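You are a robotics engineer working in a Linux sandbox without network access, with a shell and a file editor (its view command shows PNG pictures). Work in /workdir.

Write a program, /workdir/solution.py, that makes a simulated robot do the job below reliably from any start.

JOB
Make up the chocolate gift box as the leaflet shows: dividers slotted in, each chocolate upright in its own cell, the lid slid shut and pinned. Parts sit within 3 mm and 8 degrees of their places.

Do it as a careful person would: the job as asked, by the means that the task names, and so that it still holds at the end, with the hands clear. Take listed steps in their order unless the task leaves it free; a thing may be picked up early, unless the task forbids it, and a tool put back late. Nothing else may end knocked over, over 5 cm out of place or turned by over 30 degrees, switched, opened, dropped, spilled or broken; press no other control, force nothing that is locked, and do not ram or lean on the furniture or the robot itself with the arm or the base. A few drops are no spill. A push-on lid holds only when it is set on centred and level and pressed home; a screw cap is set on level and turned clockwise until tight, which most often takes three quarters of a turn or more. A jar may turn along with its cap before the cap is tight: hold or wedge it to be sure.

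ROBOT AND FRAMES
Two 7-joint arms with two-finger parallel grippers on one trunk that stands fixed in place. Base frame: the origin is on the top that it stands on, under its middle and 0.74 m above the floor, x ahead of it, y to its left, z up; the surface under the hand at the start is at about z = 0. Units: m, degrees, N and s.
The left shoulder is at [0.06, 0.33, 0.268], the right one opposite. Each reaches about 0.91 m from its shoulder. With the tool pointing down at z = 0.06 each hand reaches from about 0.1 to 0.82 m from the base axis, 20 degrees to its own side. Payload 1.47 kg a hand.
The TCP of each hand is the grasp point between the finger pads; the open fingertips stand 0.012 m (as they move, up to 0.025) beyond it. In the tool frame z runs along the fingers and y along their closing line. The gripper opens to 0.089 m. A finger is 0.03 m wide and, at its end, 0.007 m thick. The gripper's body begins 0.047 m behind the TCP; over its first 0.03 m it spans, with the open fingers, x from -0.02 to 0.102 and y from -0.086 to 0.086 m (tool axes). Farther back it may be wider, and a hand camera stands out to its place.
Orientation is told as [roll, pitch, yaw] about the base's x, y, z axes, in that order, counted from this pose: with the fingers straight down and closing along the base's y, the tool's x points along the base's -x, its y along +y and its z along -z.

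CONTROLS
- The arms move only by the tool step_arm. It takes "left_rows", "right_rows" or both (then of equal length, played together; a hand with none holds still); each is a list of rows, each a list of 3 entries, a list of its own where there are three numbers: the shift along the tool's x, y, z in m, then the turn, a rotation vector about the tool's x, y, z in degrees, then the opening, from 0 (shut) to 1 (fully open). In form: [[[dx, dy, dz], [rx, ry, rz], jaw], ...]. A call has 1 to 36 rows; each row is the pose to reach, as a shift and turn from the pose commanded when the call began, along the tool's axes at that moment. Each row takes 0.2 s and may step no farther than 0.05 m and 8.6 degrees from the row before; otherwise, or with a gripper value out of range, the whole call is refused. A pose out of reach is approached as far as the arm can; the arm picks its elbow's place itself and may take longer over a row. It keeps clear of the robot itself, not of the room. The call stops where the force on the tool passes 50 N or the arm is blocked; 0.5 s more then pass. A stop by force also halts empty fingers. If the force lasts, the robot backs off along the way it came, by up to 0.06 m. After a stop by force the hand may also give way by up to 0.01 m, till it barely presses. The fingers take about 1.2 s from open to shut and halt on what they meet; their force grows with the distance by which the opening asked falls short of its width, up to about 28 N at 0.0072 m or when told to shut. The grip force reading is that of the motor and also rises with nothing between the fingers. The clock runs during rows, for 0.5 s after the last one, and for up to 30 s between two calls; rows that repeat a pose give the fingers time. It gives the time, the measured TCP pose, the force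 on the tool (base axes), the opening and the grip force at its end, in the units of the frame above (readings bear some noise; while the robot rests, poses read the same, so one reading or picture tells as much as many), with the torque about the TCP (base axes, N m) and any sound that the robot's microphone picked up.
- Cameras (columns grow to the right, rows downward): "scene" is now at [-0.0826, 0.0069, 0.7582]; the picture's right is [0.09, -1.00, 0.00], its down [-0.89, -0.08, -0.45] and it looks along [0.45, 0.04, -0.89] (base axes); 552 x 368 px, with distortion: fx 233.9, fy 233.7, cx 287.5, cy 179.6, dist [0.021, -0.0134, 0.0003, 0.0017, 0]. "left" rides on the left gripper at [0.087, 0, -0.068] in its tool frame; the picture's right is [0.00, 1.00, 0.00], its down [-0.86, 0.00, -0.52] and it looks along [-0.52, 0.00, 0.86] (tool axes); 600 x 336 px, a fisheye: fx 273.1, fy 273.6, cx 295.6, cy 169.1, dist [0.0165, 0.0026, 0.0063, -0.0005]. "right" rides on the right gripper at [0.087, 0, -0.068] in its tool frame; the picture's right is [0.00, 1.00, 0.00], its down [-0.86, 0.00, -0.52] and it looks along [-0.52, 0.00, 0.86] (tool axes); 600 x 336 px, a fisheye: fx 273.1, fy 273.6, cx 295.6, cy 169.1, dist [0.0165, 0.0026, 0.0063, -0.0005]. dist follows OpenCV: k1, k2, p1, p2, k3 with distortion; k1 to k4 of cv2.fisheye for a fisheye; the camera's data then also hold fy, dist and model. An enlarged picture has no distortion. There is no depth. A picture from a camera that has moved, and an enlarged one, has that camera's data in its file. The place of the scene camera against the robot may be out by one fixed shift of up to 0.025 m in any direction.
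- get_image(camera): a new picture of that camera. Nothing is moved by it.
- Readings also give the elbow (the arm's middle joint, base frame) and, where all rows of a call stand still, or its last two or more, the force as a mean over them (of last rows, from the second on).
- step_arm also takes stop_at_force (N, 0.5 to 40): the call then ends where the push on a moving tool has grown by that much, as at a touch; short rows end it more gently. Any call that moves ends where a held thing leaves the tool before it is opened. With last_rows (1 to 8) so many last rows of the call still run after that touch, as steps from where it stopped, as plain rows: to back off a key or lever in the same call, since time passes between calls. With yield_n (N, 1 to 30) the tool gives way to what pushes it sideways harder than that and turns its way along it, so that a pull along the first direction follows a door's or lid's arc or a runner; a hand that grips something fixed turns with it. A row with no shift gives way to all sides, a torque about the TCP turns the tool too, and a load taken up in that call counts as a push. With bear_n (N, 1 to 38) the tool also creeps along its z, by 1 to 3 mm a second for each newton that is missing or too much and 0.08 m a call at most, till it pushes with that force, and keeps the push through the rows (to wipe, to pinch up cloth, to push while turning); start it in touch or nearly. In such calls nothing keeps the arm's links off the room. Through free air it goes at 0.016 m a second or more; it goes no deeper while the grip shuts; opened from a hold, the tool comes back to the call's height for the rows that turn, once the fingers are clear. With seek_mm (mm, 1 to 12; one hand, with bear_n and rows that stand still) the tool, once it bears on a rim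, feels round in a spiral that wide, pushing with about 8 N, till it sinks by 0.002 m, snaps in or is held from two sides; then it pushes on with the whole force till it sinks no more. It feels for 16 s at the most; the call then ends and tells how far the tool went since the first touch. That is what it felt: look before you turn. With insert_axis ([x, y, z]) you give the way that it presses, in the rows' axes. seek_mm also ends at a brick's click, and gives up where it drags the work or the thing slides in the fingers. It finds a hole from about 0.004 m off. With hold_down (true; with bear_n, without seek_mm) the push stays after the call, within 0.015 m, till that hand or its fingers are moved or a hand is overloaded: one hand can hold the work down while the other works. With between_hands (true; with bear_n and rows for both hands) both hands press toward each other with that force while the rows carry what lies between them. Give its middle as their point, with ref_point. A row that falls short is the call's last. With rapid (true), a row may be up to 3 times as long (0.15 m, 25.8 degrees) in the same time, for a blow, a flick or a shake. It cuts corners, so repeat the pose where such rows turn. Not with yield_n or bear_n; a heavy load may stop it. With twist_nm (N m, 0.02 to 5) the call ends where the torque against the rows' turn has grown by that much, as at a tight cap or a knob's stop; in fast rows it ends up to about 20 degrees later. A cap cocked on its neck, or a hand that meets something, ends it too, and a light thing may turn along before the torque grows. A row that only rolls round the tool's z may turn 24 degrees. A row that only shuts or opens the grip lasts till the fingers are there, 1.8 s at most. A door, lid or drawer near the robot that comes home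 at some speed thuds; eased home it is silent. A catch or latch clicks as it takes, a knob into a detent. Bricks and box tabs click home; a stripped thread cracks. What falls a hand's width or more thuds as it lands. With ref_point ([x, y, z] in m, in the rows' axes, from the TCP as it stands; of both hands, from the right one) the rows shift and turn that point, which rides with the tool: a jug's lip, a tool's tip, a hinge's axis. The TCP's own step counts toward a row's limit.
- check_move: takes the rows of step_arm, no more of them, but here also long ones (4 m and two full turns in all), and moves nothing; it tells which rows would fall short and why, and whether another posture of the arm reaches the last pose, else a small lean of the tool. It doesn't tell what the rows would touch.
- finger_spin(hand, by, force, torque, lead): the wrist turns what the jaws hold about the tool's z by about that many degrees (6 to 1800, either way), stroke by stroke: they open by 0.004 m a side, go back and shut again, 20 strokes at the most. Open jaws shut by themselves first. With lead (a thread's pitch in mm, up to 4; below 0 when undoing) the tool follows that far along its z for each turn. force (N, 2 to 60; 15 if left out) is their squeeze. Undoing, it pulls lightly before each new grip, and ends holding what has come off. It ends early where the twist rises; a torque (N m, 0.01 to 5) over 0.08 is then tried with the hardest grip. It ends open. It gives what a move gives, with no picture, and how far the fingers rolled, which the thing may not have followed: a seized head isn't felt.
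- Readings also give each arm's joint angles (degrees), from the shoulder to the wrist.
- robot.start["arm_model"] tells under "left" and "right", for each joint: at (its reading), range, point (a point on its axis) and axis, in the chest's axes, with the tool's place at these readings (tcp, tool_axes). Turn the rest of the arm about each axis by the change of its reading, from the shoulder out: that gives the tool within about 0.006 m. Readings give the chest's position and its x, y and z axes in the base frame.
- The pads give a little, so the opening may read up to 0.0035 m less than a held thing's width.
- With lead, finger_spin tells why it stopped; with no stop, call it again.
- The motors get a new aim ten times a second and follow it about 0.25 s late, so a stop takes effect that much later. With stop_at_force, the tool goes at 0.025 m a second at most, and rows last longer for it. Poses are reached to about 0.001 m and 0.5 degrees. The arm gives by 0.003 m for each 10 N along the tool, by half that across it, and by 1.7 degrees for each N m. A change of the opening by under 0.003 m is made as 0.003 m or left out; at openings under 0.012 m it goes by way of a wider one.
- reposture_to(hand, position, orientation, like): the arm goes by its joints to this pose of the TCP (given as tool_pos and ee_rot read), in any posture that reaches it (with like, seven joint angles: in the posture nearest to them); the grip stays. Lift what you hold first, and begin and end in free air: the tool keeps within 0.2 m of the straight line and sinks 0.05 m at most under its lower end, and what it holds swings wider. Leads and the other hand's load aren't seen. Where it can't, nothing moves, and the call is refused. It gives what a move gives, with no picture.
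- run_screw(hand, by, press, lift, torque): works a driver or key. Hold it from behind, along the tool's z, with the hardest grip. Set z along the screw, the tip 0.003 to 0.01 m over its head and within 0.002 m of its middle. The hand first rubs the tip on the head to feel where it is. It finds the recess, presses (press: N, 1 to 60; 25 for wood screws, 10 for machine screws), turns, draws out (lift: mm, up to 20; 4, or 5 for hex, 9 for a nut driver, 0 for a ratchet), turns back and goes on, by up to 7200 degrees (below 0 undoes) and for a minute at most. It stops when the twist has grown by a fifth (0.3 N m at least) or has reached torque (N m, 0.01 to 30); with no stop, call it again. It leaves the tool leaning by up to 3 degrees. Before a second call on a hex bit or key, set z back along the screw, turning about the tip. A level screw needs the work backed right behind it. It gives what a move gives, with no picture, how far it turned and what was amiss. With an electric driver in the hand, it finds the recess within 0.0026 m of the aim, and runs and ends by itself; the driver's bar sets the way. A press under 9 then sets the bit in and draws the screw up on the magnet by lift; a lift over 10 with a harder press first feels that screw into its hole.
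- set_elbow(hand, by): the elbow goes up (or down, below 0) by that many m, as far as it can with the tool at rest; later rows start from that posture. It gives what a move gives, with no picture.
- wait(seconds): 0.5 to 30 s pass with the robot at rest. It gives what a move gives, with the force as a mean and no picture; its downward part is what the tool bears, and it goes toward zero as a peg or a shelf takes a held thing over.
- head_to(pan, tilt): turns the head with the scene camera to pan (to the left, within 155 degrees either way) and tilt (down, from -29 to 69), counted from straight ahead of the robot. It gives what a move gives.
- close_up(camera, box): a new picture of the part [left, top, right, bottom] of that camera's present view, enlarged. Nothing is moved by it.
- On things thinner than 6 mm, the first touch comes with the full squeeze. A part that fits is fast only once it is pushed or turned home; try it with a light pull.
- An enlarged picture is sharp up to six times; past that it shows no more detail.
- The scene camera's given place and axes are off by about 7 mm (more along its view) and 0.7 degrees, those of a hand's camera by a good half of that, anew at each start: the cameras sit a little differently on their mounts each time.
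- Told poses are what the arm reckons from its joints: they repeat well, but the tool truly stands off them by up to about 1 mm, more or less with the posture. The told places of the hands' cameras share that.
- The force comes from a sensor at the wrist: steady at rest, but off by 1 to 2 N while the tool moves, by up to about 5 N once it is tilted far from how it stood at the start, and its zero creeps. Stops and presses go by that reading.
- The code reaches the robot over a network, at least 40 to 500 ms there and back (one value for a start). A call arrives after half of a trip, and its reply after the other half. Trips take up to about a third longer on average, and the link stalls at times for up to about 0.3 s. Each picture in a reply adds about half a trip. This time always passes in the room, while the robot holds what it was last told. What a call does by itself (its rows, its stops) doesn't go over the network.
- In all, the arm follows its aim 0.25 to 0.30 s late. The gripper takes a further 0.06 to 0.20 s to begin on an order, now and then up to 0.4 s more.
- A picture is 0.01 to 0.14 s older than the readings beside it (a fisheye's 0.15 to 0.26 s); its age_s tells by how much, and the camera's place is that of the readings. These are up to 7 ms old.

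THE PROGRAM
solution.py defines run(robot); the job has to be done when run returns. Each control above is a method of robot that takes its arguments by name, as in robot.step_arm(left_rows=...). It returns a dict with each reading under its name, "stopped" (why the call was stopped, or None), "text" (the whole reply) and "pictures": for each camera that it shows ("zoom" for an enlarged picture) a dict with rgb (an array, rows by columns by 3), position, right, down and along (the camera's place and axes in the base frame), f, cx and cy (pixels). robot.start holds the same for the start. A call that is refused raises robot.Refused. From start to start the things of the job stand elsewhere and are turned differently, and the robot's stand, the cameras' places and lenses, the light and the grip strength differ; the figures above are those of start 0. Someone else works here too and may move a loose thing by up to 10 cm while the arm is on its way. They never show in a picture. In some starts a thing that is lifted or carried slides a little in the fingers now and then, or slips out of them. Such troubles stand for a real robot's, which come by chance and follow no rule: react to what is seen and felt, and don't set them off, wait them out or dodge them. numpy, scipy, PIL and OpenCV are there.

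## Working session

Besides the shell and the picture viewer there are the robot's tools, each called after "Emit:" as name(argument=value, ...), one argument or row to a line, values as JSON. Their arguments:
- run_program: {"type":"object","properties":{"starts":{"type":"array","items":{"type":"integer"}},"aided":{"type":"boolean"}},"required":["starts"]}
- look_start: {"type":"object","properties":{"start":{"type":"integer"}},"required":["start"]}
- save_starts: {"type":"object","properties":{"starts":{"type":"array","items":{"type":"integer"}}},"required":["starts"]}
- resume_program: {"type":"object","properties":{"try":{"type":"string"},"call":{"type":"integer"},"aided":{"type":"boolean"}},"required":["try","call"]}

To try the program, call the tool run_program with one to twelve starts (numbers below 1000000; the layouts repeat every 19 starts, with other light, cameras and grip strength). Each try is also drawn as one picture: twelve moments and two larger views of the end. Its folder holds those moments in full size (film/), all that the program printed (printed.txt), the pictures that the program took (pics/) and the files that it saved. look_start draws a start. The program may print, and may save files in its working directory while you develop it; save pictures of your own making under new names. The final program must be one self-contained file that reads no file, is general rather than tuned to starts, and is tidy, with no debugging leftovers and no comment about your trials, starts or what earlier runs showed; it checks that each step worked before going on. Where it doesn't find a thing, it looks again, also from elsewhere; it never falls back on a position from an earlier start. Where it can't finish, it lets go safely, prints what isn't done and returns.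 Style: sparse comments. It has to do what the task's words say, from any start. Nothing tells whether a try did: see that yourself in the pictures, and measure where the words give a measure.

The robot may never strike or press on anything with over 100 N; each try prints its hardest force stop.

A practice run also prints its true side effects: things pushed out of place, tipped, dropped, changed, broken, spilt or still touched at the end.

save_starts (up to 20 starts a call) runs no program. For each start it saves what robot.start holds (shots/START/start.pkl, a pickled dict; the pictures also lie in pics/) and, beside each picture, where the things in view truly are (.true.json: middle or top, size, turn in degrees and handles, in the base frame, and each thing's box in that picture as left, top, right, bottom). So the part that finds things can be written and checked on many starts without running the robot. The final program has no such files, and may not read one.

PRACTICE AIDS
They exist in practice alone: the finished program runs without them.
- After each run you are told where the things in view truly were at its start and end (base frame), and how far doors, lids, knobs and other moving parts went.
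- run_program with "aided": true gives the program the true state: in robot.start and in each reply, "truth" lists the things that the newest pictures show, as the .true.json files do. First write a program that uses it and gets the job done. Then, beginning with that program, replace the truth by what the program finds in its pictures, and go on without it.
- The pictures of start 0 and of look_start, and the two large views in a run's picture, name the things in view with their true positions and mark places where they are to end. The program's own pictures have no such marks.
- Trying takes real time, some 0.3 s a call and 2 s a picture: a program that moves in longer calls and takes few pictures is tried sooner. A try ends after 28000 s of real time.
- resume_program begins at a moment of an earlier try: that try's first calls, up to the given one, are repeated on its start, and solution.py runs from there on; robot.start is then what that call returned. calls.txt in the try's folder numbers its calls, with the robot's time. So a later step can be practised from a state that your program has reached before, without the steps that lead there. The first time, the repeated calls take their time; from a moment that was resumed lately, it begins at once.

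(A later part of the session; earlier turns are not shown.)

```bash
cd /workdir && cat src/10_head.py src/15_shapes.py src/17_things.py
```

```text
"""Makes up the chocolate gift box: dividers, nine chocolates, sliding lid and lock pin.

Lengths are in metres and angles in degrees; a pose is a 4 x 4 matrix.
"""
import functools
import itertools
import math

import cv2
import numpy as np
from scipy import ndimage
from scipy.optimize import least_squares
from scipy.spatial.transform import Rotation

MM = 0.001
X, Y, Z = np.eye(3)


class Setback(Exception):
    """A step did not work; it may be tried again."""


# ---------------------------------------------------------------- geometry

def unit(v):
    v = np.asarray(v, float)
    return v / np.maximum(np.linalg.norm(v, axis=-1, keepdims=True), 1e-12)


def norm(v):
    return np.linalg.norm(v, axis=-1)


def wrap(angle, period=360):
    return (angle + period / 2) % period - period / 2


def heading(v):
    return np.degrees(np.arctan2(v[..., 1], v[..., 0]))


def toward(angle):
    return np.array([math.cos(math.radians(angle)), math.sin(math.radians(angle)), 0.0])


def angle_between(a, b):
    return math.degrees(math.acos(np.clip(unit(a) @ unit(b), -1, 1)))


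def rot(vector):
    return Rotation.from_rotvec(vector, degrees=True).as_matrix()


def rotvec(matrix):
    return Rotation.from_matrix(matrix).as_rotvec(degrees=True)


def upright_along(axis):
    """Axes whose z is the given one."""
    return rot(angle_between(Z, axis) * toward(heading(axis) + 90))


def pose(position=(0, 0, 0), axes=None):
    T = np.eye(4)
    T[:3, 3] = position
    if axes is not None:
        T[:3, :3] = axes
    return T


def flat_pose(x, y, yaw, z=0.0):
    return pose((x, y, z), rot(yaw * Z))


def inv(T):
    return pose(-T[:3, :3].T @ T[:3, 3], T[:3, :3].T)


def apply(T, points):
    return np.asarray(points) @ T[:3, :3].T + T[:3, 3]


def shifted(T, by):
    return pose(by) @ T


def turned(T, vector, about):
    return pose(about) @ pose(axes=rot(vector)) @ pose(-np.asarray(about)) @ T


def nudged(T, delta):
    """T moved by a shift and a rotation vector, both in its own axes."""
    return T @ pose(delta[:3], rot(delta[3:6]))


def offset(A, B):
    D = inv(A) @ B
    return np.r_[D[:3, 3], rotvec(D[:3, :3])]


def between(A, B, step=0.04, turn=8.0):
    """Poses on the straight way from A (left out) to B."""
    d = offset(A, B)
    n = max(1, math.ceil(norm(d[:3]) / step), math.ceil(norm(d[3:]) / turn))
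    return [nudged(A, d * (k + 1) / n) for k in range(n)]


def tool_axes(yaw, lean=0.0):
    """Fingers down, the camera on the side opposite to heading yaw; a positive lean raises the camera."""
    return rot(yaw * Z) @ rot(lean * Y) @ np.diag([-1.0, 1.0, -1.0])


def block(xs, ys, zs):
    """An axis-parallel block as its low and high corner, from ranges in mm."""
    return np.array([sorted(xs), sorted(ys), sorted(zs)], float).T * MM
# ---------------------------------------------------------------- shapes

def blocked(points, eye, blocks):
    """Which of the points are hidden from the eye by one of the blocks."""
    sight = (eye - points)[:, None]
    sight = np.where(abs(sight) < 1e-9, 1e-9, sight)
    a = (blocks[:, 0] + 0.15 * MM - points[:, None]) / sight
    b = (blocks[:, 1] - 0.15 * MM - points[:, None]) / sight
    enter, leave = np.minimum(a, b).max(2), np.maximum(a, b).min(2)
    return ((leave > np.maximum(enter, 0)) & (enter < 1)).any(1)


class Solid:
    """A shape made of blocks, with points and directions along its edges."""

    def __init__(self, blocks, spacing=2.5 * MM):
        self.blocks = np.array(blocks)
        self.hulls = [np.array(list(itertools.product(*part.T))) for part in self.blocks]
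        points, directions = [], []
        for part, hull in zip(self.blocks, self.hulls):
            for along, u, v in ((X, Y, Z), (Y, Z, X), (Z, X, Y)):
                length = (part[1] - part[0]) @ along
                count = max(3, round(length / np.sum(spacing * along)))
                run = np.outer((np.arange(count) + 0.5) / count * length, along)
                edge = (hull[hull @ along == part[0] @ along][:, None] + run).reshape(-1, 3)
                around = edge[:, None, None] + 0.05 * MM * np.array([u + v, u - v, v - u, -u - v])[:, None]
                filled = ((around > self.blocks[:, 0]) & (around < self.blocks[:, 1])).all(3).any(2)
                points.append(edge[filled.sum(1) % 2 == 1])
                directions.append(np.tile(along, (len(points[-1]), 1)))
        self.points, self.directions = np.concatenate(points), np.concatenate(directions)

    def edges(self, eye):
        """Points and directions on the edges that the eye sees."""
        seen = ~blocked(self.points, eye, self.blocks)
        return self.points[seen], self.directions[seen]


class Lathe:
    """A shape that is round about its z axis, from pairs of height and radius in mm."""

    def __init__(self, *profile):
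        self.z, self.r = np.array(profile).T * MM
        circle = rot(np.arange(0, 360, 12)[:, None] * Z) @ X
        self.rings = self.r[:, None, None] * circle + self.z[:, None, None] * Z
        self.points = self.rings.reshape(-1, 3)
        self.hulls = np.split(self.points, len(circle) * (1 + np.flatnonzero(np.diff(self.z) == 0)))
        self.blocks = np.array([(hull.min(0), hull.max(0)) for hull in self.hulls]) * (0.85, 0.85, 1)
        self.radius = self.r.max()

    def extent(self, cosine):
        """How far the shape reaches in directions at this cosine to its axis."""
        cosine = np.clip(cosine, -1, 1)[..., None]
        return (self.z * cosine + self.r * np.sqrt(1 - cosine ** 2)).max(-1)

    def edges(self, eye):
        """Points and directions on the outline, and on the rim of a flat end that faces the eye."""
        camera = inv(pose(eye, upright_along(-eye)))

        def flat(points):
            local = apply(camera, points)
            return np.float32(local[:, :2] / local[:, 2:] * norm(eye) / MM)

        outlines = [hull[cv2.convexHull(flat(hull), returnPoints=False)[:, 0]] for hull in self.hulls]
        rims = [self.rings[k] for k, sign in ((0, -1), (-1, 1)) if self.r[k] > 8 * MM and sign * unit(eye - self.z[k] * Z)[2] > 0.2]
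        points, directions = [], []
        for loop in outlines + rims:
            sides = np.roll(loop, -1, 0) - loop
            run = np.r_[0, np.cumsum(norm(flat(loop + sides) - flat(loop)))]
            part, k = np.modf(np.interp(np.arange(0, run[-1] - 0.1, 1.2), run, np.arange(len(run))))
            k = k.astype(int)
            along = loop[k] + part[:, None] * sides[k]
            covers = [flat(other) for other in outlines if other is not loop and len(outlines) > 1]
            free = [all(cv2.pointPolygonTest(cover, p, False) < 0 for cover in covers) for p in flat(along)]
            points.append(along[free])
            directions.append(unit(sides[k][free]))
        return np.concatenate(points), np.concatenate(directions)


def box_shape():
    blocks = [block((-80, 80), (-75.5, 75.5), (0, 5.1)),
              block((-80, -73.2), (-75.5, 75.5), (41.6, 45.8)), block((-80, -76.5), (-75.5, 75.5), (36.9, 41.6))]
    for s in (-1, 1):
        blocks += [block((-80, 80), (s * 68.05, s * 75.5), (5.1, 36.9)),
                   block((s * 72.5, s * 80), (-68.05, 68.05), (5.1, 36.9)),
                   block((-76.5, 68), (s * 71.2, s * 75.5), (36.9, 41.6)),
                   block((68, 80), (s * 72.3, s * 75.5), (36.9, 41.6)),
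                   block((-73.2, 68), (s * 68.65, s * 75.5), (41.6, 45.8))]
        blocks += [block(xs, (s * 64.55, s * 68.05), (5.1, 36.9)) for xs in ((-72.5, -25.5), (-21.5, 21.5), (25.5, 72.5))]
        blocks += [block((s * 69.05, s * 72.5), ys, (5.1, 36.9)) for ys in ((-64.55, -24), (-20, 20), (24, 64.55))]
    return Solid(blocks)


def divider_shape(half, notch, teeth):
    spans = ((-half, -notch - 2), (2 - notch, notch - 2), (notch + 2, half))
    blocks = [block((-half, half), (-1.5, 1.5), (0, -teeth))] + [block(xs, (-1.5, 1.5), (0, teeth)) for xs in spans]
    return Solid(blocks, np.array([5, 1, 1.2]) * MM)


def fingertip(gap):
    """How far the fingertips stand beyond the TCP at this opening."""
    return math.sqrt(0.055 ** 2 - (gap / 2 - 0.0089) ** 2) - 0.03


class FingerOutline:
    """The straight parts of the fingers' outline, as the hand's camera sees it."""

    def __init__(self, gap):
        ends = np.array([((-15, 0.45, -26), (-15, 0.45, -4)), ((-11, 0.45, -0.8), (11, 0.45, -0.8)),
                         ((15, 3, -1.2), (15, 6.5, -1.2)), ((15, 7.85, -2), (15, 7.85, -8))]) * MM + (0, gap / 2, fingertip(gap))
        self.ends = np.concatenate([ends, ends * (1, -1, 1)])

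    def edges(self, eye):
        a, b = self.ends.swapaxes(0, 1)
        return np.linspace(a, b, 12).reshape(-1, 3), np.tile(unit(b - a), (12, 1))


def hand_blocks(gap):
    tip, g = fingertip(gap) / MM, gap / MM
    blocks = [block((-24, 24), (-46, 46), (-44, -77)), block((-34, 34), (-46, 46), (-77, -150)),
              block((-50, -30), (-18, 18), (-75, -110)), block((72, 103), (-14, 14), (-57, -92))]
    for s in (-1, 1):
        blocks += [block((-15, 15), (s * g / 2, s * (g / 2 + 7)), (tip, tip - 42)),
                   block((-9, 9), (s * (g / 2 + 7), s * (g / 2 + 14)), (tip - 7.5, tip - 42)),
                   block((-14, 14), (s * g / 2, s * (g / 2 + 30)), (tip - 42, tip - 56)),
                   block((-9, 9), (s * 20, s * (49 + 0.38 * g)), (tip - 56, -77))]
    return np.array(blocks)


@functools.cache
def hand_points(gap):
    """Points on the outside of the fingers, and of the rest of the hand."""
    blocks = hand_blocks(gap)
    slim = blocks[:, 1, 2] > 0
    return Solid(blocks[slim], 7 * MM).points, Solid(blocks[~slim], 20 * MM).points[::2]
# ---------------------------------------------------------------- the things

# Hue, saturation and lightness, once the table has been made its usual blue.
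COLOURS = {
    "table": ((-180, -90), (0.06, 9), (-9, 9)),
    "glass": ((-150, -131), (0.06, 9), (-9, 9)),
    "pale": ((-180, 180), (0, 0.075), (-0.45, 9)),
    "cream": ((35, 110), (0.065, 0.2), (-0.4, 9)),
    "red": ((-25, 14), (0.3, 9), (-9, 9)),
    "bark": ((-90, 60), (0.03, 0.35), (-9, -0.6)),
    "brown": ((14, 45), (0.12, 0.7), (-9, -0.1)),
    "wood": ((28, 57), (0.2, 0.75), (-9, 9)),
    "tan": ((55, 88), (0.16, 0.5), (-9, 9)),
    "gold": ((63, 90), (0.5, 9), (-9, 9)),
    "green": ((90, 135), (0.22, 9), (-9, 9)),
}


class Kind:
    """A kind of thing. Its looks from above, at height z, are patches of colour that stand out from their rims."""

    def __init__(self, name, shape, z, *patches):
        self.name, self.shape, self.z, self.patches = name, shape, z * MM, patches
        self.colours = patches[0][0] if patches else None


class Thing:
    def __init__(self, kind, T):
        self.kind, self.shape, self.T = kind, kind.shape, T

    @property
    def middle(self):
        return apply(self.T, (self.shape.points.min(0) + self.shape.points.max(0)) / 2)

    @property
    def tilt(self):
        return angle_between(self.T[:3, 2], Z)


def patch(colours, xs, ys, rim=0, weight=1.0):
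    return colours, block(xs, ys, (0, 0))[:, :2], rim * MM, weight


# A chocolate's origin is this far above its foot, the pin's is in its head.
WAIST = 12 * MM


def chocolate(name, colours, *profile):
    return Kind(name, Lathe(*(np.array(profile) - (WAIST / MM, 0))), 16, patch(colours, (-12, 12), (-12, 12), 14))


def plain(name, colours, x, y, z):
    return Kind(name, Solid([block((-x, x), (-y, y), (0, z))]), z, patch(colours, (-x, x), (-y, y), 10))


# The box's x points to the side where the lid goes in, its y to the back row.
FLOOR, LEDGE, PIN_X = 5.1 * MM, 36.9 * MM, 74.3 * MM
BOX = Kind("box", box_shape(), 44, patch("wood", (-80, 80), (-75.5, 75.5), 10))
BAR = Kind("lid's bar", Solid([block((68.75, 79.85), (-70.8, 70.8), (3, 18))]), 15)
LID = Kind("lid", Solid([*BAR.shape.blocks, block((-75.5, 79.85), (-71, 71), (0, 3))]), 15,
           patch("wood", (68.75, 79.85), (-71, 71), 8), patch("glass", (-75, 65), (-71, 71), 20, 0.3))
LONG = Kind("long divider", divider_shape(71.9, 23.5, 9.8), 3, patch("tan", (-72, 72), (-10, 10), 6))
SHORT = Kind("short divider", divider_shape(67.4, 22, -9.8), 3, patch("tan", (-67.5, 67.5), (-10, 10), 6))
PIN = Kind("pin", Lathe((-41, 0.6), (-36.8, 2.35), (-12.7, 2.35), (-12.7, 4.9), (-6.7, 4.9), (-6.7, 8.8), (1.2, 9),
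                        (4.6, 7.6), (6.8, 5.2)), 12, patch("red", (-7, 7), (-7, 7), 7))
TOADSTOOL = chocolate("toadstool", "red", (0, 13.5), (1, 14), (13.4, 13.9), (19.1, 12.7), (24.7, 8.8), (27, 2.8))
MOSS = chocolate("moss", "green", (0, 10.2), (4.9, 13.8), (15.3, 14.1), (21.9, 11.6), (26, 4.5))
SNOWDROP = chocolate("snowdrop", "cream", (0, 14.1), (12.1, 14.1), (20.2, 9), (28, 1))
ACORN = chocolate("acorn", "gold brown bark", (0, 9.8), (3.5, 14.1), (12.2, 14.5), (20.4, 11.5), (25.8, 6.6), (29, 1.1))
STUMP = chocolate("stump", "bark brown wood tan", (0, 14.6), (23.5, 12.9), (24, 12.4))
SMALL = PIN, TOADSTOOL, MOSS, SNOWDROP, ACORN, STUMP
RACK = plain("rack", "tan", 45, 81, 15.6)
RACK_FULL = plain("rack with dividers", "tan", 76, 81, 29)
SLAB = plain("slab", "pale", 85, 85, 12)
HOLDER = Kind("pin holder", Lathe((0, 24), (34, 24)), 32, patch("tan", (-20, 20), (-20, 20), 14))
LEAFLET = Kind("leaflet", Solid([block((0.64 * z, 195), (-212, 212), (z, z + 10)) for z in range(0, 260, 10)], 1.0), 0,
               patch("pale cream", (0, 20), (-210, 210)), patch("table", (-20, 0), (-210, 210)),
               patch("table", (0, 20), (215, 240), weight=0.4), patch("table", (0, 20), (-215, -240), weight=0.4))
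MAST = Kind("mast", Solid([block((-65, 48), (-52, 52), (0, 62)), block((-60, 81), (-30, 30), (0, 112)),
                           block((-120, 25), (-25, 25), (0, 900))], 1.0), 0)
ARM_BASE = Kind("arm base", Lathe((0, 52), (340, 52)), 0)
ARM_FOOT = Kind("arm foot", Lathe((0, 64), (12, 64)), 0)

DIVIDER_Z = FLOOR + 9.8 * MM
ROWS = {1: (TOADSTOOL, STUMP, SNOWDROP), 0: (SNOWDROP, ACORN, MOSS), -1: (MOSS, TOADSTOOL, STUMP)}
# The leaflet's steps: each part, and its place in the box's frame.
STEPS = [(LONG, flat_pose(0, y, 0, DIVIDER_Z)) for y in (0.022, -0.022)]
STEPS += [(SHORT, flat_pose(x, 0, 90, DIVIDER_Z)) for x in (-0.0235, 0.0235)]
STEPS += [(ROWS[j][i + 1], pose((0.047 * i, 0.044 * j, FLOOR + WAIST))) for j in ROWS for i in (-1, 1, 0)]
STEPS += [(LID, pose((0, 0, LEDGE))), (PIN, pose((PIN_X, 0, LEDGE + 30.7 * MM)))]
```

```bash
cd /workdir && cat src/20_arm.py src/40_plan.py
```

```text
# ---------------------------------------------------------------- arms

FULL_OPENING = 0.0888
# Balls that cover an arm, from the shoulder to the camera.
BALL_RADII = np.array([60, 60, 55, 52, 60, 65, 65, 48, 45, 50, 50, 45, 42, 40, 50, 70, 40, 25]) * MM
WHOLE_ARM, UPPER_ARM, FOREARM, LOWER_ARM = slice(0, 18), slice(0, 4), slice(4, 9), slice(4, 14)
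WRIST_AND_HAND, CAMERA = slice(9, 18), slice(17, 18)


def tool_pose(reply, side):
    axes = Rotation.from_euler("xyz", reply[f"{side}_ee_rot"], degrees=True).as_matrix() @ tool_axes(0)
    return pose(reply[f"{side}_tool_pos"], axes)


def camera_pose(picture):
    axes = np.array([picture[name] for name in ("right", "down", "along")]).T
    return pose(picture["position"], rot(rotvec(axes)))


class Chain:
    """Kinematics of one arm, for many postures at once."""

    def __init__(self, start, side):
        model = start["arm_model"][side]
        chest = pose(start["chest position"], np.array(start["chest axes"]).T)
        self.at = np.array(model["at"])
        self.low, self.high = np.array(model["range"]).T
        self.points = apply(chest, model["point"])
        self.axes = unit(np.array(model["axis"]) @ chest[:3, :3].T)
        self.tool = chest @ pose(model["tcp"], rot(rotvec(np.array(model["tool_axes"]).T)))
        self.camera = inv(tool_pose(start, side)) @ camera_pose(start["pictures"][side])
        self.shoulder = self.points[0]
        self.sense = np.sign(self.axes[0, 2])

    def forward(self, q):
        """Tool poses, and a point and the axis of each joint."""
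        q = np.atleast_2d(q)
        T = np.tile(np.eye(4), (len(q), 1, 1))
        points, axes = [], []
        for point, axis, angle in zip(self.points, self.axes, (q - self.at).T):
            points.append(T[:, :3, :3] @ point + T[:, :3, 3])
            axes.append(T[:, :3, :3] @ axis)
            joint = np.tile(np.eye(4), (len(q), 1, 1))
            joint[:, :3, :3] = rot(angle[:, None] * axis)
            joint[:, :3, 3] = point - joint[:, :3, :3] @ point
            T = T @ joint
        return T @ self.tool, np.stack(points, 1), np.stack(axes, 1)

    def solve(self, goals, q, hold_swivel=False, rounds=8):
        """Postures near q for the goal poses, and whether they reach them."""
        goals = np.reshape(goals, (-1, 4, 4))
        q = np.array(np.broadcast_to(q, (len(goals), 7)), float)
        for k in range(rounds + 1):
            T, points, axes = self.forward(q)
            turn = np.radians(rotvec(goals[:, :3, :3] @ T[:, :3, :3].transpose(0, 2, 1)))
            miss = np.c_[goals[:, :3, 3] - T[:, :3, 3], 0.3 * turn]
            if k == rounds or abs(miss).max() < 2e-5:
                break
            J = np.concatenate([np.cross(axes, T[:, None, :3, 3] - points), 0.3 * axes], 2)
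            if hold_swivel:
                J[:, 2] = 0
            step = J @ np.linalg.solve(J.transpose(0, 2, 1) @ J + 1e-4 * np.eye(6), miss[..., None])
            step = np.degrees(step[..., 0])
            q += step / np.maximum(1, abs(step).max(1, keepdims=True) / 25)
        return q, norm(miss) < 0.5 * MM

    def posture(self, goals, swivel=0.0):
        """Elbow-up postures for the goal poses, with the third joint at swivel."""
        goals = np.reshape(goals, (-1, 4, 4))
        q = np.tile([0, 0, 0, 120, 0, 60, 0.0], (len(goals), 1))
        q[:, 2] = self.sense * np.asarray(swivel)
        q[:, 0] = self.sense * heading(goals[:, :3, 3] - 0.2 * goals[:, :3, 2] - self.shoulder) - q[:, 2]
        twist = Rotation.from_matrix(self.forward(q)[0][:, :3, :3].transpose(0, 2, 1) @ goals[:, :3, :3]).as_quat()
        q[:, 6] = self.sense * np.degrees(2 * np.arctan2(twist[:, 2], twist[:, 3]))
        q, reached = self.solve(goals, q, hold_swivel=True, rounds=20)
        q[:, 4::2] = wrap(q[:, 4::2])
        return q, reached

    def balls(self, q):
        """Tool poses, and the middles of the balls that cover the arm."""
        T, points, axes = self.forward(q)
        shoulder, elbow, wrist = points[:, 1], points[:, 3], points[:, 4]
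        _, side, up, out, fore, cuff, _ = self.sense * axes.swapaxes(0, 1)
        upper = [shoulder, shoulder + 0.06 * side, shoulder + 0.06 * side + 0.1 * up, shoulder + 0.19 * up]
        lower = [elbow, elbow - 0.1 * out, elbow - 0.1 * out + 0.07 * fore, wrist - 0.18 * fore,
                 wrist - 0.08 * fore - 0.05 * cuff, wrist - 0.05 * cuff, wrist]
        hand = [T[:, :3, 3] - back * T[:, :3, 2] for back in (0.245, 0.2, 0.155, 0.11, 0.06, 0.005)]
        return T, np.stack([*upper, *lower, *hand, T[:, :3, 3] + T[:, :3, :3] @ self.camera[:3, 3]], 1)

    def slack(self, q):
        """Degrees to the nearest joint limit; the elbow may fold nearly all the way."""
        return np.minimum(q - self.low, (self.high - q) * (1, 1, 1, 4, 1, 1, 1)).min(-1)


class Hand:
    """One arm with its gripper and camera."""

    def __init__(self, robot, side):
        self.robot, self.side = robot, side
        self.chain = Chain(robot.start, side)
        # How the camera and the grip point truly stand against their told places.
        self.mount, self.pads = np.eye(4), np.eye(4)
        self.table_tint = None
        self.load = None
        self.read(robot.start)
        self.aim = self.T
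        self.gap = self.opening

    def read(self, reply):
        def value(name):
            return np.array(reply[f"{self.side}_{name}"], float)

        self.T = tool_pose(reply, self.side) @ self.pads
        self.q = value("joint angles")
        self.force, self.moment = value("wrist_force"), value("moment")
        self.opening, self.squeeze = float(value("opening")), float(value("grasp_force"))
        self.stopped = reply["stopped"]

    def move(self, *goals, step=0.04, turn=8.0, dwell=0, **options):
        """Straight moves through the goal poses; returns why they stopped, or None."""
        path = [self.aim]
        for goal in goals:
            path += between(path[-1], goal, step, turn)
        path = path[1:] + path[-1:] * dwell
        jaw = float(np.clip(self.gap / FULL_OPENING, 0, 1))
        for first in range(0, len(path), 36):
            part = path[first:first + 36]
            steps = (offset(self.aim @ inv(self.pads), T @ inv(self.pads)) for T in part)
            rows = [[d[:3].tolist(), d[3:].tolist(), jaw] for d in steps]
            self.read(self.robot.step_arm(**{f"{self.side}_rows": rows}, **options))
            gave_way = "bear_n" in options or "yield_n" in options
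            self.aim = self.T if self.stopped or gave_way else part[-1]
            if self.stopped:
                break
        return self.stopped

    def jaws(self, gap, dwell=1):
        self.gap = gap
        self.move(dwell=dwell)

    def rest(self, seconds=0.5):
        self.read(self.robot.wait(seconds=seconds))

    def swing(self, goal, q):
        """A move by the joints to the goal pose, in posture q."""
        angles = Rotation.from_matrix(goal[:3, :3] @ tool_axes(0).T).as_euler("xyz", degrees=True)
        self.read(self.robot.reposture_to(hand=self.side, position=(goal @ inv(self.pads))[:3, 3].tolist(),
                                          orientation=angles.tolist(), like=np.ravel(q).tolist()))
        self.aim = self.T if self.stopped else goal
        return self.stopped

    def picture(self, direction=Z, spread=35.0):
        """An enlarged picture of all within spread degrees of a direction in the camera's axes."""
        lens = self.robot.start["pictures"][self.side]
        height, width = np.shape(lens["rgb"])[:2]
        middle = np.array([lens["cx"], lens["cy"]]) + lens["f"] * math.radians(angle_between(direction, Z)) * unit(direction[:2])
        half = np.array([max(50, lens["f"] * math.radians(spread)), 5])
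        box = np.clip([middle - half, middle + half], 0, (width - 1, height - 1)).round().astype(int)
        return View(self, self.robot.close_up(camera=self.side, box=box.ravel().tolist())["pictures"]["zoom"])

    def picture_of(self, target, radius):
        direction = apply(inv(self.T @ self.chain.camera @ self.mount), target)
        return self.picture(direction, math.degrees(math.atan2(radius, norm(direction))))
# ---------------------------------------------------------------- moving about

ALL_ROUND = unit([v for v in itertools.product((-1, 0, 1), (-1, 0, 1), (-1, 0)) if any(v)])
TUCKED = np.array([0, -35, 0, 132, 0, 83, 0.0])


class Room:
    """What is known to stand where, as a map of heights with a cell for each mm."""

    CORNER, CELLS = np.array([-0.6, -1.3]), (1700, 2600)

    def __init__(self, hands):
        self.fixtures = [Thing(MAST, pose())]
        self.fixtures += [Thing(kind, pose(hand.chain.shoulder * (1, 1, 0))) for hand in hands for kind in (ARM_BASE, ARM_FOOT)]
        self.things = []
        self.low, self.high = np.array([-0.06, -1.0]), np.array([0.95, 1.0])
        self.maps = {}

    def all(self, *kinds):
        return [thing for thing in self.things if thing.kind in kinds]

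    def cells(self, points):
        return np.clip(np.round((points[..., :2] - self.CORNER) / MM), 0, np.subtract(self.CELLS, 1)).astype(np.int32)

    def heights(self, margin, without):
        things = [thing for thing in self.fixtures + self.things if thing not in without]
        key = margin, self.low.tobytes(), self.high.tobytes(), *(thing.T.tobytes() for thing in things)
        if key not in self.maps:
            # Walls to the right of the table and behind it; what has not been seen may be tall.
            heights = np.full(self.CELLS, 0 if self.things else 270, np.int16)
            (_, right), (far, left) = self.cells(self.low), self.cells(self.high)
            heights[:, left + 30:] = 270
            heights[:, :right] = heights[far:] = 2000
            hulls = [apply(thing.T, hull) for thing in things for hull in thing.shape.hulls]
            for hull in sorted(hulls, key=lambda hull: hull[:, 2].max()):
                outline, top = cv2.convexHull(self.cells(hull)[:, ::-1].copy()), round(hull[:, 2].max() / MM)
                cv2.polylines(cv2.fillConvexPoly(heights, outline, top), [outline], True, top, max(1, round(2 * margin / MM)))
            self.maps = dict([*self.maps.items()][-7:] + [(key, heights)])
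        return self.maps[key]

    def headroom(self, points, margin=0.0, without=()):
        """How far each point is above whatever stands within margin of it."""
        cells = self.cells(points)
        return points[..., 2] - self.heights(margin, without)[cells[..., 0], cells[..., 1]] * MM


def carried(poses, points):
    """The points of the tool's frame at each of the tool poses."""
    return points @ poses[:, :3, :3].transpose(0, 2, 1) + poses[:, None, :3, 3]


class Mover:
    """Moves one arm at a time, clear of the room and of the other arm."""

    def __init__(self, robot):
        self.robot = robot
        self.hands = self.right, self.left = Hand(robot, "right"), Hand(robot, "left")
        self.room = Room(self.hands)

    def other(self, hand):
        return self.left if hand is self.right else self.right

    def hands_for(self, point):
        return sorted(self.hands, key=lambda hand: abs(norm((point - hand.chain.shoulder)[:2]) - 0.35))

    def hand_clear(self, poses, gap, margin=12 * MM, above=12 * MM, without=()):
        fingers, body = hand_points(round(gap, 3))
        clear = self.room.headroom(carried(poses, fingers), margin, without).min(1) > above
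        clear[clear] = self.room.headroom(carried(poses[clear], body), max(margin, 6 * MM), without).min(1) > max(above, 5 * MM)
        return clear

    def arm_clear(self, hand, q, other_q, margin=15 * MM):
        T, balls = hand.chain.balls(q)
        skin = balls[:, LOWER_ARM, None] + (BALL_RADII[LOWER_ARM, None, None] + margin) * ALL_ROUND
        clear = self.room.headroom(skin).min((1, 2)) > 0
        others = self.other(hand).chain.balls(other_q)[1]
        for a, b, theirs in ((WHOLE_ARM, WHOLE_ARM, others), (WRIST_AND_HAND, UPPER_ARM, balls), (CAMERA, FOREARM, balls)):
            gaps = norm(balls[:, a, None] - theirs[:, None, b]) - BALL_RADII[a, None] - BALL_RADII[b]
            clear &= gaps.min((1, 2)) > margin
        return clear

    def postures(self, hand, poses, other_q=None):
        """For each tool pose a posture with the arm clear, or NaN."""
        other_q = self.parking(self.other(hand)) if other_q is None else other_q
        postures = np.full((len(poses), 7), np.nan)
        for swivel in (0, 30, -30, 60, -60):
            todo = np.flatnonzero(np.isnan(postures[:, 0]))
            if len(todo):
                q, good = hand.chain.posture(poses[todo], swivel)
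                good &= (hand.chain.slack(q) > 8) & (abs(q[:, 5]) > 12) & (q[:, 3] > 35) & self.arm_clear(hand, q, other_q)
                postures[todo[good]] = q[good]
        return postures

    def ranked(self, hand, poses, costs=0.0):
        """The numbers and postures of the poses that can be reached, the cheapest and nearest first."""
        postures = self.postures(hand, poses)
        costs = costs + (abs(postures - hand.q) * (1, 1, 1, 1, 1, 1, 0.5)).max(1) / 90 + abs(postures[:, 2]) / 60
        return [(k, postures[k]) for k in np.argsort(costs) if np.isfinite(costs[k])]

    def parking(self, hand):
        """The folded posture that is turned farthest out of the way."""
        q = np.tile(TUCKED, (10, 1))
        q[:, 0] = np.arange(-80, 20, 10)
        balls = hand.chain.balls(q)[1][:, LOWER_ARM.start:]
        free = (balls[..., 1] - BALL_RADII[LOWER_ARM.start:]).min(1) > self.room.low[1] + 0.045
        return q[free.argmax() if free.any() else -1]

    def way_clear(self, hand, a, b):
        count = max(2, math.ceil(abs(b - a).max() / 2.5))
        q = a + np.linspace(0, 1, count + 1)[1:-1, None] * (b - a)
        T = hand.chain.forward(q)[0]
        clear = self.arm_clear(hand, q, self.other(hand).q, 7 * MM)
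        clear[:3] = True
        clear &= self.hand_clear(T, hand.gap, 6 * MM, 8 * MM)
        if hand.load:
            clear &= self.room.headroom(carried(T @ hand.load.T, hand.load.shape.points), 6 * MM).min(1) > 8 * MM
        return clear.all()

    def route(self, hand, q):
        """Postures by way of which the arm gets to q, or None."""
        def stages(q):
            lifted, reached = hand.chain.solve([shifted(hand.chain.forward(q)[0][0], up * Z) for up in (0.06, 0.16)], q)
            tucked = np.r_[q[0] + q[2], TUCKED[1:6], q[6]]
            return [*lifted[reached & (hand.chain.slack(lifted) > 3)], tucked]

        stops = [hand.q, *stages(hand.q), *stages(q)[::-1], q]
        clear = functools.cache(lambda i, j: self.way_clear(hand, stops[i], stops[j]))
        for count in range(5):
            for via in itertools.combinations(range(1, len(stops) - 1), count):
                if all(clear(i, j) for i, j in itertools.pairwise((0, *via, len(stops) - 1))):
                    return [stops[k] for k in via] + [q]
        return None

    def follow(self, hand, goal, q):
        """Takes the hand through free air to the goal; tells whether it got there."""
        route = self.route(hand, q)
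        if route is None:
            return False
        try:
            for stop in route:
                if hand.swing(goal if stop is q else hand.chain.forward(stop)[0][0], stop):
                    raise Setback(f"the {hand.side} arm met something on its way")
        except self.robot.Refused:
            return False
        return norm(offset(goal, hand.T)[:3]) < 5 * MM

    def park(self, hand):
        q = self.parking(hand)
        if abs(hand.q - q)[[1, 3, 5]].max() > 8 or abs((hand.q - q)[[0, 2]].sum()) > 8:
            q[6] = np.clip(hand.q[6], -150, 150)
            self.follow(hand, hand.chain.forward(q)[0][0], q)

    def travel(self, hand, goal, q):
        self.park(self.other(hand))
        return self.follow(hand, goal, q)

    def reach(self, hand, poses, costs=0.0, above=0.0):
        """Takes the hand to the best of the poses, or that far above it; returns its number."""
        poses = np.array(poses)
        free = np.flatnonzero(self.hand_clear(shifted(poses, above * Z), hand.gap))
        for k, q in self.ranked(hand, poses[free], (costs + np.zeros(len(poses)))[free])[:8]:
            goal = shifted(poses[free[k]], above * Z)
            q, reached = hand.chain.solve(goal, q)
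            if reached[0] and hand.chain.slack(q[0]) > 4 and self.travel(hand, goal, q[0]):
                return free[k]
        raise Setback(f"the {hand.side} hand finds no free way")

    def look(self, hand, target, radius, distance, slants=(0,), cost=lambda eye, side: 0):
        """A picture of all within radius of the target, at one of the slants from the vertical."""
        poses, costs = [], []
        upright = angle_between(hand.chain.camera[:3, 2], Z)
        for (rank, slant), side, extra in itertools.product(enumerate(slants), range(0, 360, 15), (0, 0.05)):
            camera = pose(axes=tool_axes(side + 180, upright - slant)) @ hand.chain.camera
            camera[:3, 3] = target - (distance + extra) * camera[:3, 2]
            poses.append(camera @ inv(hand.chain.camera))
            costs.append(rank + 20 * extra + cost(camera[:3, 3], side))
        if hand.gap < FULL_OPENING and not hand.load:
            hand.jaws(FULL_OPENING)
        self.reach(hand, poses, np.array(costs))
        hand.rest()
        return hand.picture_of(target, radius)
```

```bash
cd /workdir && cat src/30_vision.py src/35_round.py
```

```text
# ---------------------------------------------------------------- pictures

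TABLE_TINT = np.array([-0.09, -0.12])


def sample(image, pixels):
    return cv2.remap(image, pixels.astype(np.float32), None, cv2.INTER_LINEAR, borderMode=cv2.BORDER_REPLICATE)


def raw_tones(image):
    red, green, blue = np.moveaxis(image, -1, 0)
    return np.stack([red - green, green - blue, green], -1)


def table_tint(views):
    """The tint of the table, the bluest large surface, as one camera shows it."""
    tones = np.concatenate([raw_tones(view.image[::4, ::4]).reshape(-1, 3) for view in views])
    tints = tones[tones[:, 2] > np.percentile(tones[:, 2], 20), :2]
    low, high = np.percentile(tints.sum(1), (10, 45))
    return np.median(tints[(tints.sum(1) > low) & (tints.sum(1) < high)], 0)


def coloured(tones, colours):
    values = heading(tones), norm(tones[..., :2]), tones[..., 2]
    return np.any([np.all([(v >= low) & (v <= high) for v, (low, high) in zip(values, COLOURS[name])], 0)
                   for name in colours.split()], 0)


class View:
    """An enlarged picture from a hand's camera."""

    def __init__(self, hand, picture):
        self.hand, self.tool, self.opening = hand, hand.T, hand.opening
        fingers = hand_blocks(hand.opening) + [[-MM], [MM]]
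        self.screens = [(hand.T, fingers[fingers[:, 0, 0] < 0.05])]
        self.told = camera_pose(picture)
        self.f, self.centre = picture["f"], np.array([picture["cx"], picture["cy"]])
        self.image = cv2.GaussianBlur(np.log(np.asarray(picture["rgb"], np.float32) + 4), (0, 0), 0.8)
        self.size = np.array(self.image.shape[1::-1])

    @property
    def T(self):
        return self.told @ self.hand.mount

    @property
    def eye(self):
        return self.T[:3, 3]

    def project(self, points):
        local = apply(inv(self.T), points)
        return local[..., :2] / np.maximum(local[..., 2:], MM) * self.f + self.centre

    def rays(self, pixels):
        flat = (pixels - self.centre) / self.f
        return unit(np.concatenate([flat, np.ones_like(flat[..., :1])], -1) @ self.T[:3, :3].T)

    def tones(self):
        """Red and yellow tint and lightness of each pixel; not a number where the hand is in the way."""
        tones = raw_tones(self.image)
        tones[..., :2] += TABLE_TINT - self.hand.table_tint
        tones[(self.image.max(2) > math.log(253)) & (self.image.min(2) > math.log(225)), :2] = 0
        grid = np.stack(np.meshgrid(*[np.arange(2, n, 5.0) for n in self.size]), -1)
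        seen = self.sees(self.eye + 0.2 * self.rays(grid.reshape(-1, 2))).reshape(grid.shape[:2])
        seen = cv2.resize(cv2.erode(np.uint8(seen), None), self.size, interpolation=cv2.INTER_NEAREST) > 0
        tones[~seen] = np.nan
        table = coloured(tones, "table")
        tones[..., 2] -= np.median(tones[table if table.mean() > 0.1 else seen, 2])
        return tones

    def sees(self, points, screens=()):
        """Which points are in the picture and not behind the hand or one of the screens (pose and blocks)."""
        pixels = self.project(points)
        seen = ((pixels > 4) & (pixels < self.size - 5)).all(1)
        for T, blocks in [*self.screens, *screens]:
            seen[seen] = ~blocked(apply(inv(T), points[seen]), apply(inv(T), self.eye), blocks)
        return seen

    def shows(self, colours, points):
        return coloured(sample(self.tones, self.project(points)[None])[0], colours)

    def covered(self, things, margin):
        """The pixels that these things take up."""
        mask = np.zeros(self.image.shape[:2], np.uint8)
        for thing in things:
            width = max(1, round(2 * margin * self.f / norm(thing.T[:3, 3] - self.eye)))
            for hull in thing.shape.hulls:
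                corners = np.minimum(apply(thing.T, hull), (np.inf, np.inf, 0.8 * self.eye[2]))
                if (apply(inv(self.T), corners)[:, 2] > 0.01).all():
                    outline = cv2.convexHull(np.int32(self.project(corners)))
                    cv2.polylines(cv2.fillConvexPoly(mask, outline, 1), [outline], True, 1, width)
        return mask > 0

    def nearest_edges(self, points, directions, reach):
        """For points on a model's edges: the planes of sight through the picture's edges nearby, in the camera's axes."""
        pixels = self.project(points)
        along = unit(self.project(points + 0.1 * MM * directions) - pixels)
        across = along[:, ::-1] * [-1, 1]
        radius = np.maximum(2, reach * self.f / norm(points - self.eye))[:, None]
        steps = np.arange(-math.ceil(radius.max()) - 2, radius.max() + 2.5, 0.5)
        line = pixels[:, None] + steps[:, None] * across[:, None]
        profile = np.mean([sample(self.image, line + k * along[:, None]) for k in (-2, 0, 2)], 0)
        slope, steps = norm(profile[:, 2:] - profile[:, :-2]), steps[2:-2]
        before, here, after = slope[:, :-2], slope[:, 1:-1], slope[:, 2:]
        peak = (here >= before) & (here >= after) & (here > 0.03) & (abs(steps) <= radius)
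        score = peak * np.minimum(here, 0.12) * np.exp(-(steps / radius) ** 2)
        at = np.arange(len(points)), score.argmax(1)
        fine = (before[at] - after[at]) / np.minimum(before[at] - 2 * here[at] + after[at], -1e-6)
        found = pixels + (steps[at[1]] + np.clip(fine / 4, -0.5, 0.5))[:, None] * across
        return unit(np.cross(self.rays(found), self.rays(found + along))) @ self.T[:3, :3], score[at] > 0


def fit_edges(views, shape, T, spread, reach=3 * MM, screens=(), calibrate=False):
    """The pose near T that lays the shape's edges on those of the pictures, and the share of them that is found.

    spread is the doubt in T along and about its axes. With calibrate, the camera's mount is fitted too.
    """
    hand = views[0].hand
    doubt = np.r_[spread, [5 * MM] * 3, [0.5] * 3] if calibrate else np.array(spread, float)
    x = np.r_[np.zeros(6), offset(np.eye(4), hand.mount)][:len(doubt)] / doubt

    def placed(x):
        if calibrate:
            hand.mount = nudged(np.eye(4), (x * doubt)[6:])
        return nudged(T, x * doubt)

    def misses(x):
        P = placed(x)
        return np.concatenate([(apply(inv(view.T) @ P, points) * normals).sum(1) for view, points, normals in matches])

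    for reach in np.geomspace(reach, 0.5 * MM, 7):
        P, matches, expected = placed(x), [], 0
        for view in views:
            points, directions = shape.edges(apply(inv(P), view.eye))
            seen = view.sees(apply(P, points), screens)
            if seen.any():
                normals, found = view.nearest_edges(apply(P, points[seen]), directions[seen] @ P[:3, :3].T, reach)
                matches.append((view, points[seen][found], normals[found]))
                expected += seen.sum()
        if not matches:
            return T, 0.0
        miss = misses(x)
        J = np.array([misses(x + 1e-3 * step) - miss for step in np.eye(len(x))]).T / 1e-3
        for _ in range(4):
            weight = 1 / (1 + (3 * miss / reach) ** 2) / (0.5 * MM) ** 2
            x = x - np.linalg.solve(J.T @ (J * weight[:, None]) + np.eye(len(x)), J.T @ (weight * miss) + x)
            miss = misses(x)
    return placed(x), float(np.sum(abs(miss) < 0.4 * MM) / expected)


class Mosaic:
    """A level plane at height z as it looks from above, pieced together from pictures."""

    def __init__(self, views, z, low, high, cell, without=()):
        self.cell = cell
        self.points = np.stack(np.meshgrid(*map(np.arange, low[:2], high[:2], [cell] * 2), [z], indexing="ij"), -1)[:, :, 0]
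        self.tones = np.full(self.points.shape, np.nan, np.float32)
        least = np.full(self.points.shape[:2], np.inf)
        for view in views:
            tones = np.where(view.covered(without, 4 * MM)[..., None], np.nan, view.tones)
            tones = sample(tones, view.project(self.points))
            grain = norm(self.points - view.eye) / view.f
            better = (grain < least) & np.isfinite(tones[..., 0])
            self.tones[better], least[better] = tones[better], grain[better]

    def erase(self, middle, radius):
        self.tones[norm((self.points - middle)[..., :2]) < radius] = np.nan

    def best_match(self, patches, yaws=(0,)):
        """The level pose at which the patches fit best, and how well (1 for a perfect patch)."""
        half = math.ceil(max(norm(abs(corners).max(0) + rim) for _, corners, rim, _ in patches) / self.cell)
        around = np.moveaxis(np.mgrid[-half:half + 1, -half:half + 1], 0, -1) * self.cell
        masks = {colours: np.float32(coloured(self.tones, colours)) for colours, *_ in patches}

        def area(local, low, high):
            return np.clip(np.minimum(local - low, high - local) / self.cell + 0.5, 0, 1).prod(-1)

        best = None, -np.inf
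        for yaw in yaws:
            local = around @ rot(yaw * Z)[:2, :2]
            kernels = dict.fromkeys(masks, 0)
            for colours, (low, high), rim, weight in patches:
                inside = area(local, low, high)
                ring = area(local, low - rim, high + rim) - inside
                kernels[colours] += weight * (inside / inside.sum() - ring / max(ring.sum(), 1))
            score = sum(cv2.filter2D(masks[name], -1, kernels[name], borderType=cv2.BORDER_CONSTANT) for name in masks)
            if score.max() > best[1]:
                best = flat_pose(*self.points.reshape(-1, 3)[score.argmax(), :2], yaw), score.max()
        return best
def spiral(count):
    """Directions spread evenly over the sphere."""
    z = np.linspace(1, -1, count)
    return np.array([math.sqrt(1 - h * h) * toward(137.508 * k) + h * Z for k, h in enumerate(z)])


DIRECTIONS = spiral(2500)
ROUND = (3 * MM, 3 * MM, 3 * MM, 8, 8, 0.01)


def outline(view, colours, middle, radius):
    """Lines of sight along the outline of the thing that is seen in the direction of middle."""
    tones = np.nan_to_num(view.tones[::2, ::2])
    pixels = np.stack(np.meshgrid(*[np.arange(0, n, 2) for n in view.size]), -1)
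    away = norm(np.cross(view.rays(pixels), middle - view.eye)) / radius
    alike, solid = coloured(tones, colours), ~coloured(tones, "table")
    labels = np.uint8(np.select([alike & (away < 0.6), alike & (away < 1.3) | solid & (away < 0.8), away < 1.8],
                                [cv2.GC_FGD, cv2.GC_PR_FGD, cv2.GC_PR_BGD], cv2.GC_BGD))
    if np.sum(labels == cv2.GC_FGD) < 30:
        return None
    image = np.uint8(np.clip(128 + np.dstack([120 * np.tanh(2.5 * tones[..., :2]), 50 * tones[..., 2]]), 0, 255))
    cv2.grabCut(image, labels, None, np.zeros((1, 65)), np.zeros((1, 65)), 4, cv2.GC_INIT_WITH_MASK)
    mask = cv2.morphologyEx(labels & 1, cv2.MORPH_OPEN, cv2.getStructuringElement(cv2.MORPH_ELLIPSE, (7, 7)))
    contours = cv2.findContours(mask, cv2.RETR_EXTERNAL, cv2.CHAIN_APPROX_NONE)[0]
    return view.rays(2.0 * max(contours, key=len)[:, 0]) if contours else None


def tangent_planes(view, rays, distance, screens):
    """Outward normals of the planes of sight that graze an outline where nothing stands in front of it."""
    sight = unit(rays.mean(0))
    around = rot(np.arange(0, 360, 5)[:, None] * sight) @ unit(np.cross(sight, view.T[:3, 0]))
    reach = rays / (rays @ sight)[:, None] @ around.T
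    beside = view.eye + distance * rays[reach.argmax(0)] + 1.2 * MM * around
    return unit(around - reach.max(0)[:, None] * sight)[view.sees(beside, screens)]


def fit_tangents(shape, normals, eyes, axes):
    """For each direction of a round shape's axis: its foot's place between the planes, and the share that it touches."""
    wanted = (normals * eyes).sum(1) - shape.extent(axes @ normals.T)
    weight = np.ones_like(wanted)
    for tolerance in np.geomspace(3 * MM, 0.35 * MM, 8):
        weighted = weight[:, None] * normals.T
        feet = np.linalg.solve(weighted @ normals + 1e-9 * np.eye(3), weighted @ wanted[..., None])[..., 0]
        weight = 1 / (1 + ((feet @ normals.T - wanted) / tolerance) ** 2)
    return feet, weight.mean(1)


def pin_guesses(views, middles):
    """For each direction of the pin's axis: its head's place, and how much the pictures show a shaft there."""
    across = [np.eye(3) - np.outer(*[unit(middle - view.eye)] * 2) for view, middle in zip(views, middles)]
    head = np.linalg.solve(sum(across), sum(a @ view.eye for a, view in zip(across, views)))
    shaft = head - DIRECTIONS[:, None] * np.linspace(0.015, 0.036, 8)[:, None]
    scores = 0
    for view in views:
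        slope = cv2.morphologyEx(view.image, cv2.MORPH_GRADIENT, np.ones((9, 9))).max(2)
        side = 2.35 * MM * unit(np.cross(DIRECTIONS, head - view.eye))[:, None]
        edged = sum(np.minimum(sample(slope, view.project(shaft + sign * side)), 0.25) for sign in (-1, 1))
        scores += ((0.3 + edged) * coloured(sample(view.tones, view.project(shaft)), "tan wood cream")).mean(1)
    return np.tile(head, (len(DIRECTIONS), 1)), scores / len(views) / 2


def outline_near(view, kind, near, radius=0.035):
    T, score = Mosaic([view], near[2], near - radius, near + radius, MM).best_match(kind.patches)
    rays = outline(view, kind.colours, T[:3, 3] + near[2] * Z, kind.shape.radius) if score > 0.2 else None
    if rays is None:
        raise Setback(f"the {kind.name} is not where it was")
    return rays


def fit_round(views, outlines, kind, near, screens):
    """The pose of a chocolate or the pin, the share of its edges that is found, and its lead over other poses."""
    if kind is PIN:
        places, scores = pin_guesses(views, [view.eye + rays.mean(0) for view, rays in zip(views, outlines)])
    else:
        normals = [tangent_planes(view, rays, norm(near - view.eye), screens) for view, rays in zip(views, outlines)]
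        eyes = np.repeat([view.eye for view in views], [len(n) for n in normals], 0)
        places, scores = fit_tangents(kind.shape, np.concatenate(normals), eyes, DIRECTIONS)
    picks = [0]
    for _ in range(5):
        picks.append(np.where((DIRECTIONS @ DIRECTIONS[picks].T).max(1) < (0.997 if kind is PIN else 0.95), scores, 0).argmax())
    fits = []
    for k in picks:
        T, share = fit_edges(views, kind.shape, pose(places[k], upright_along(DIRECTIONS[k])), ROUND, 2 * MM, screens)
        fits.append((share + scores[(DIRECTIONS @ T[:3, 2]) > 0.995].max(), share, T))
    best, share, T = max(fits, key=lambda fit: fit[0])
    return T, share, best - max([score for score, _, other in fits if angle_between(other[:3, 2], T[:3, 2]) > 20], default=0)
```

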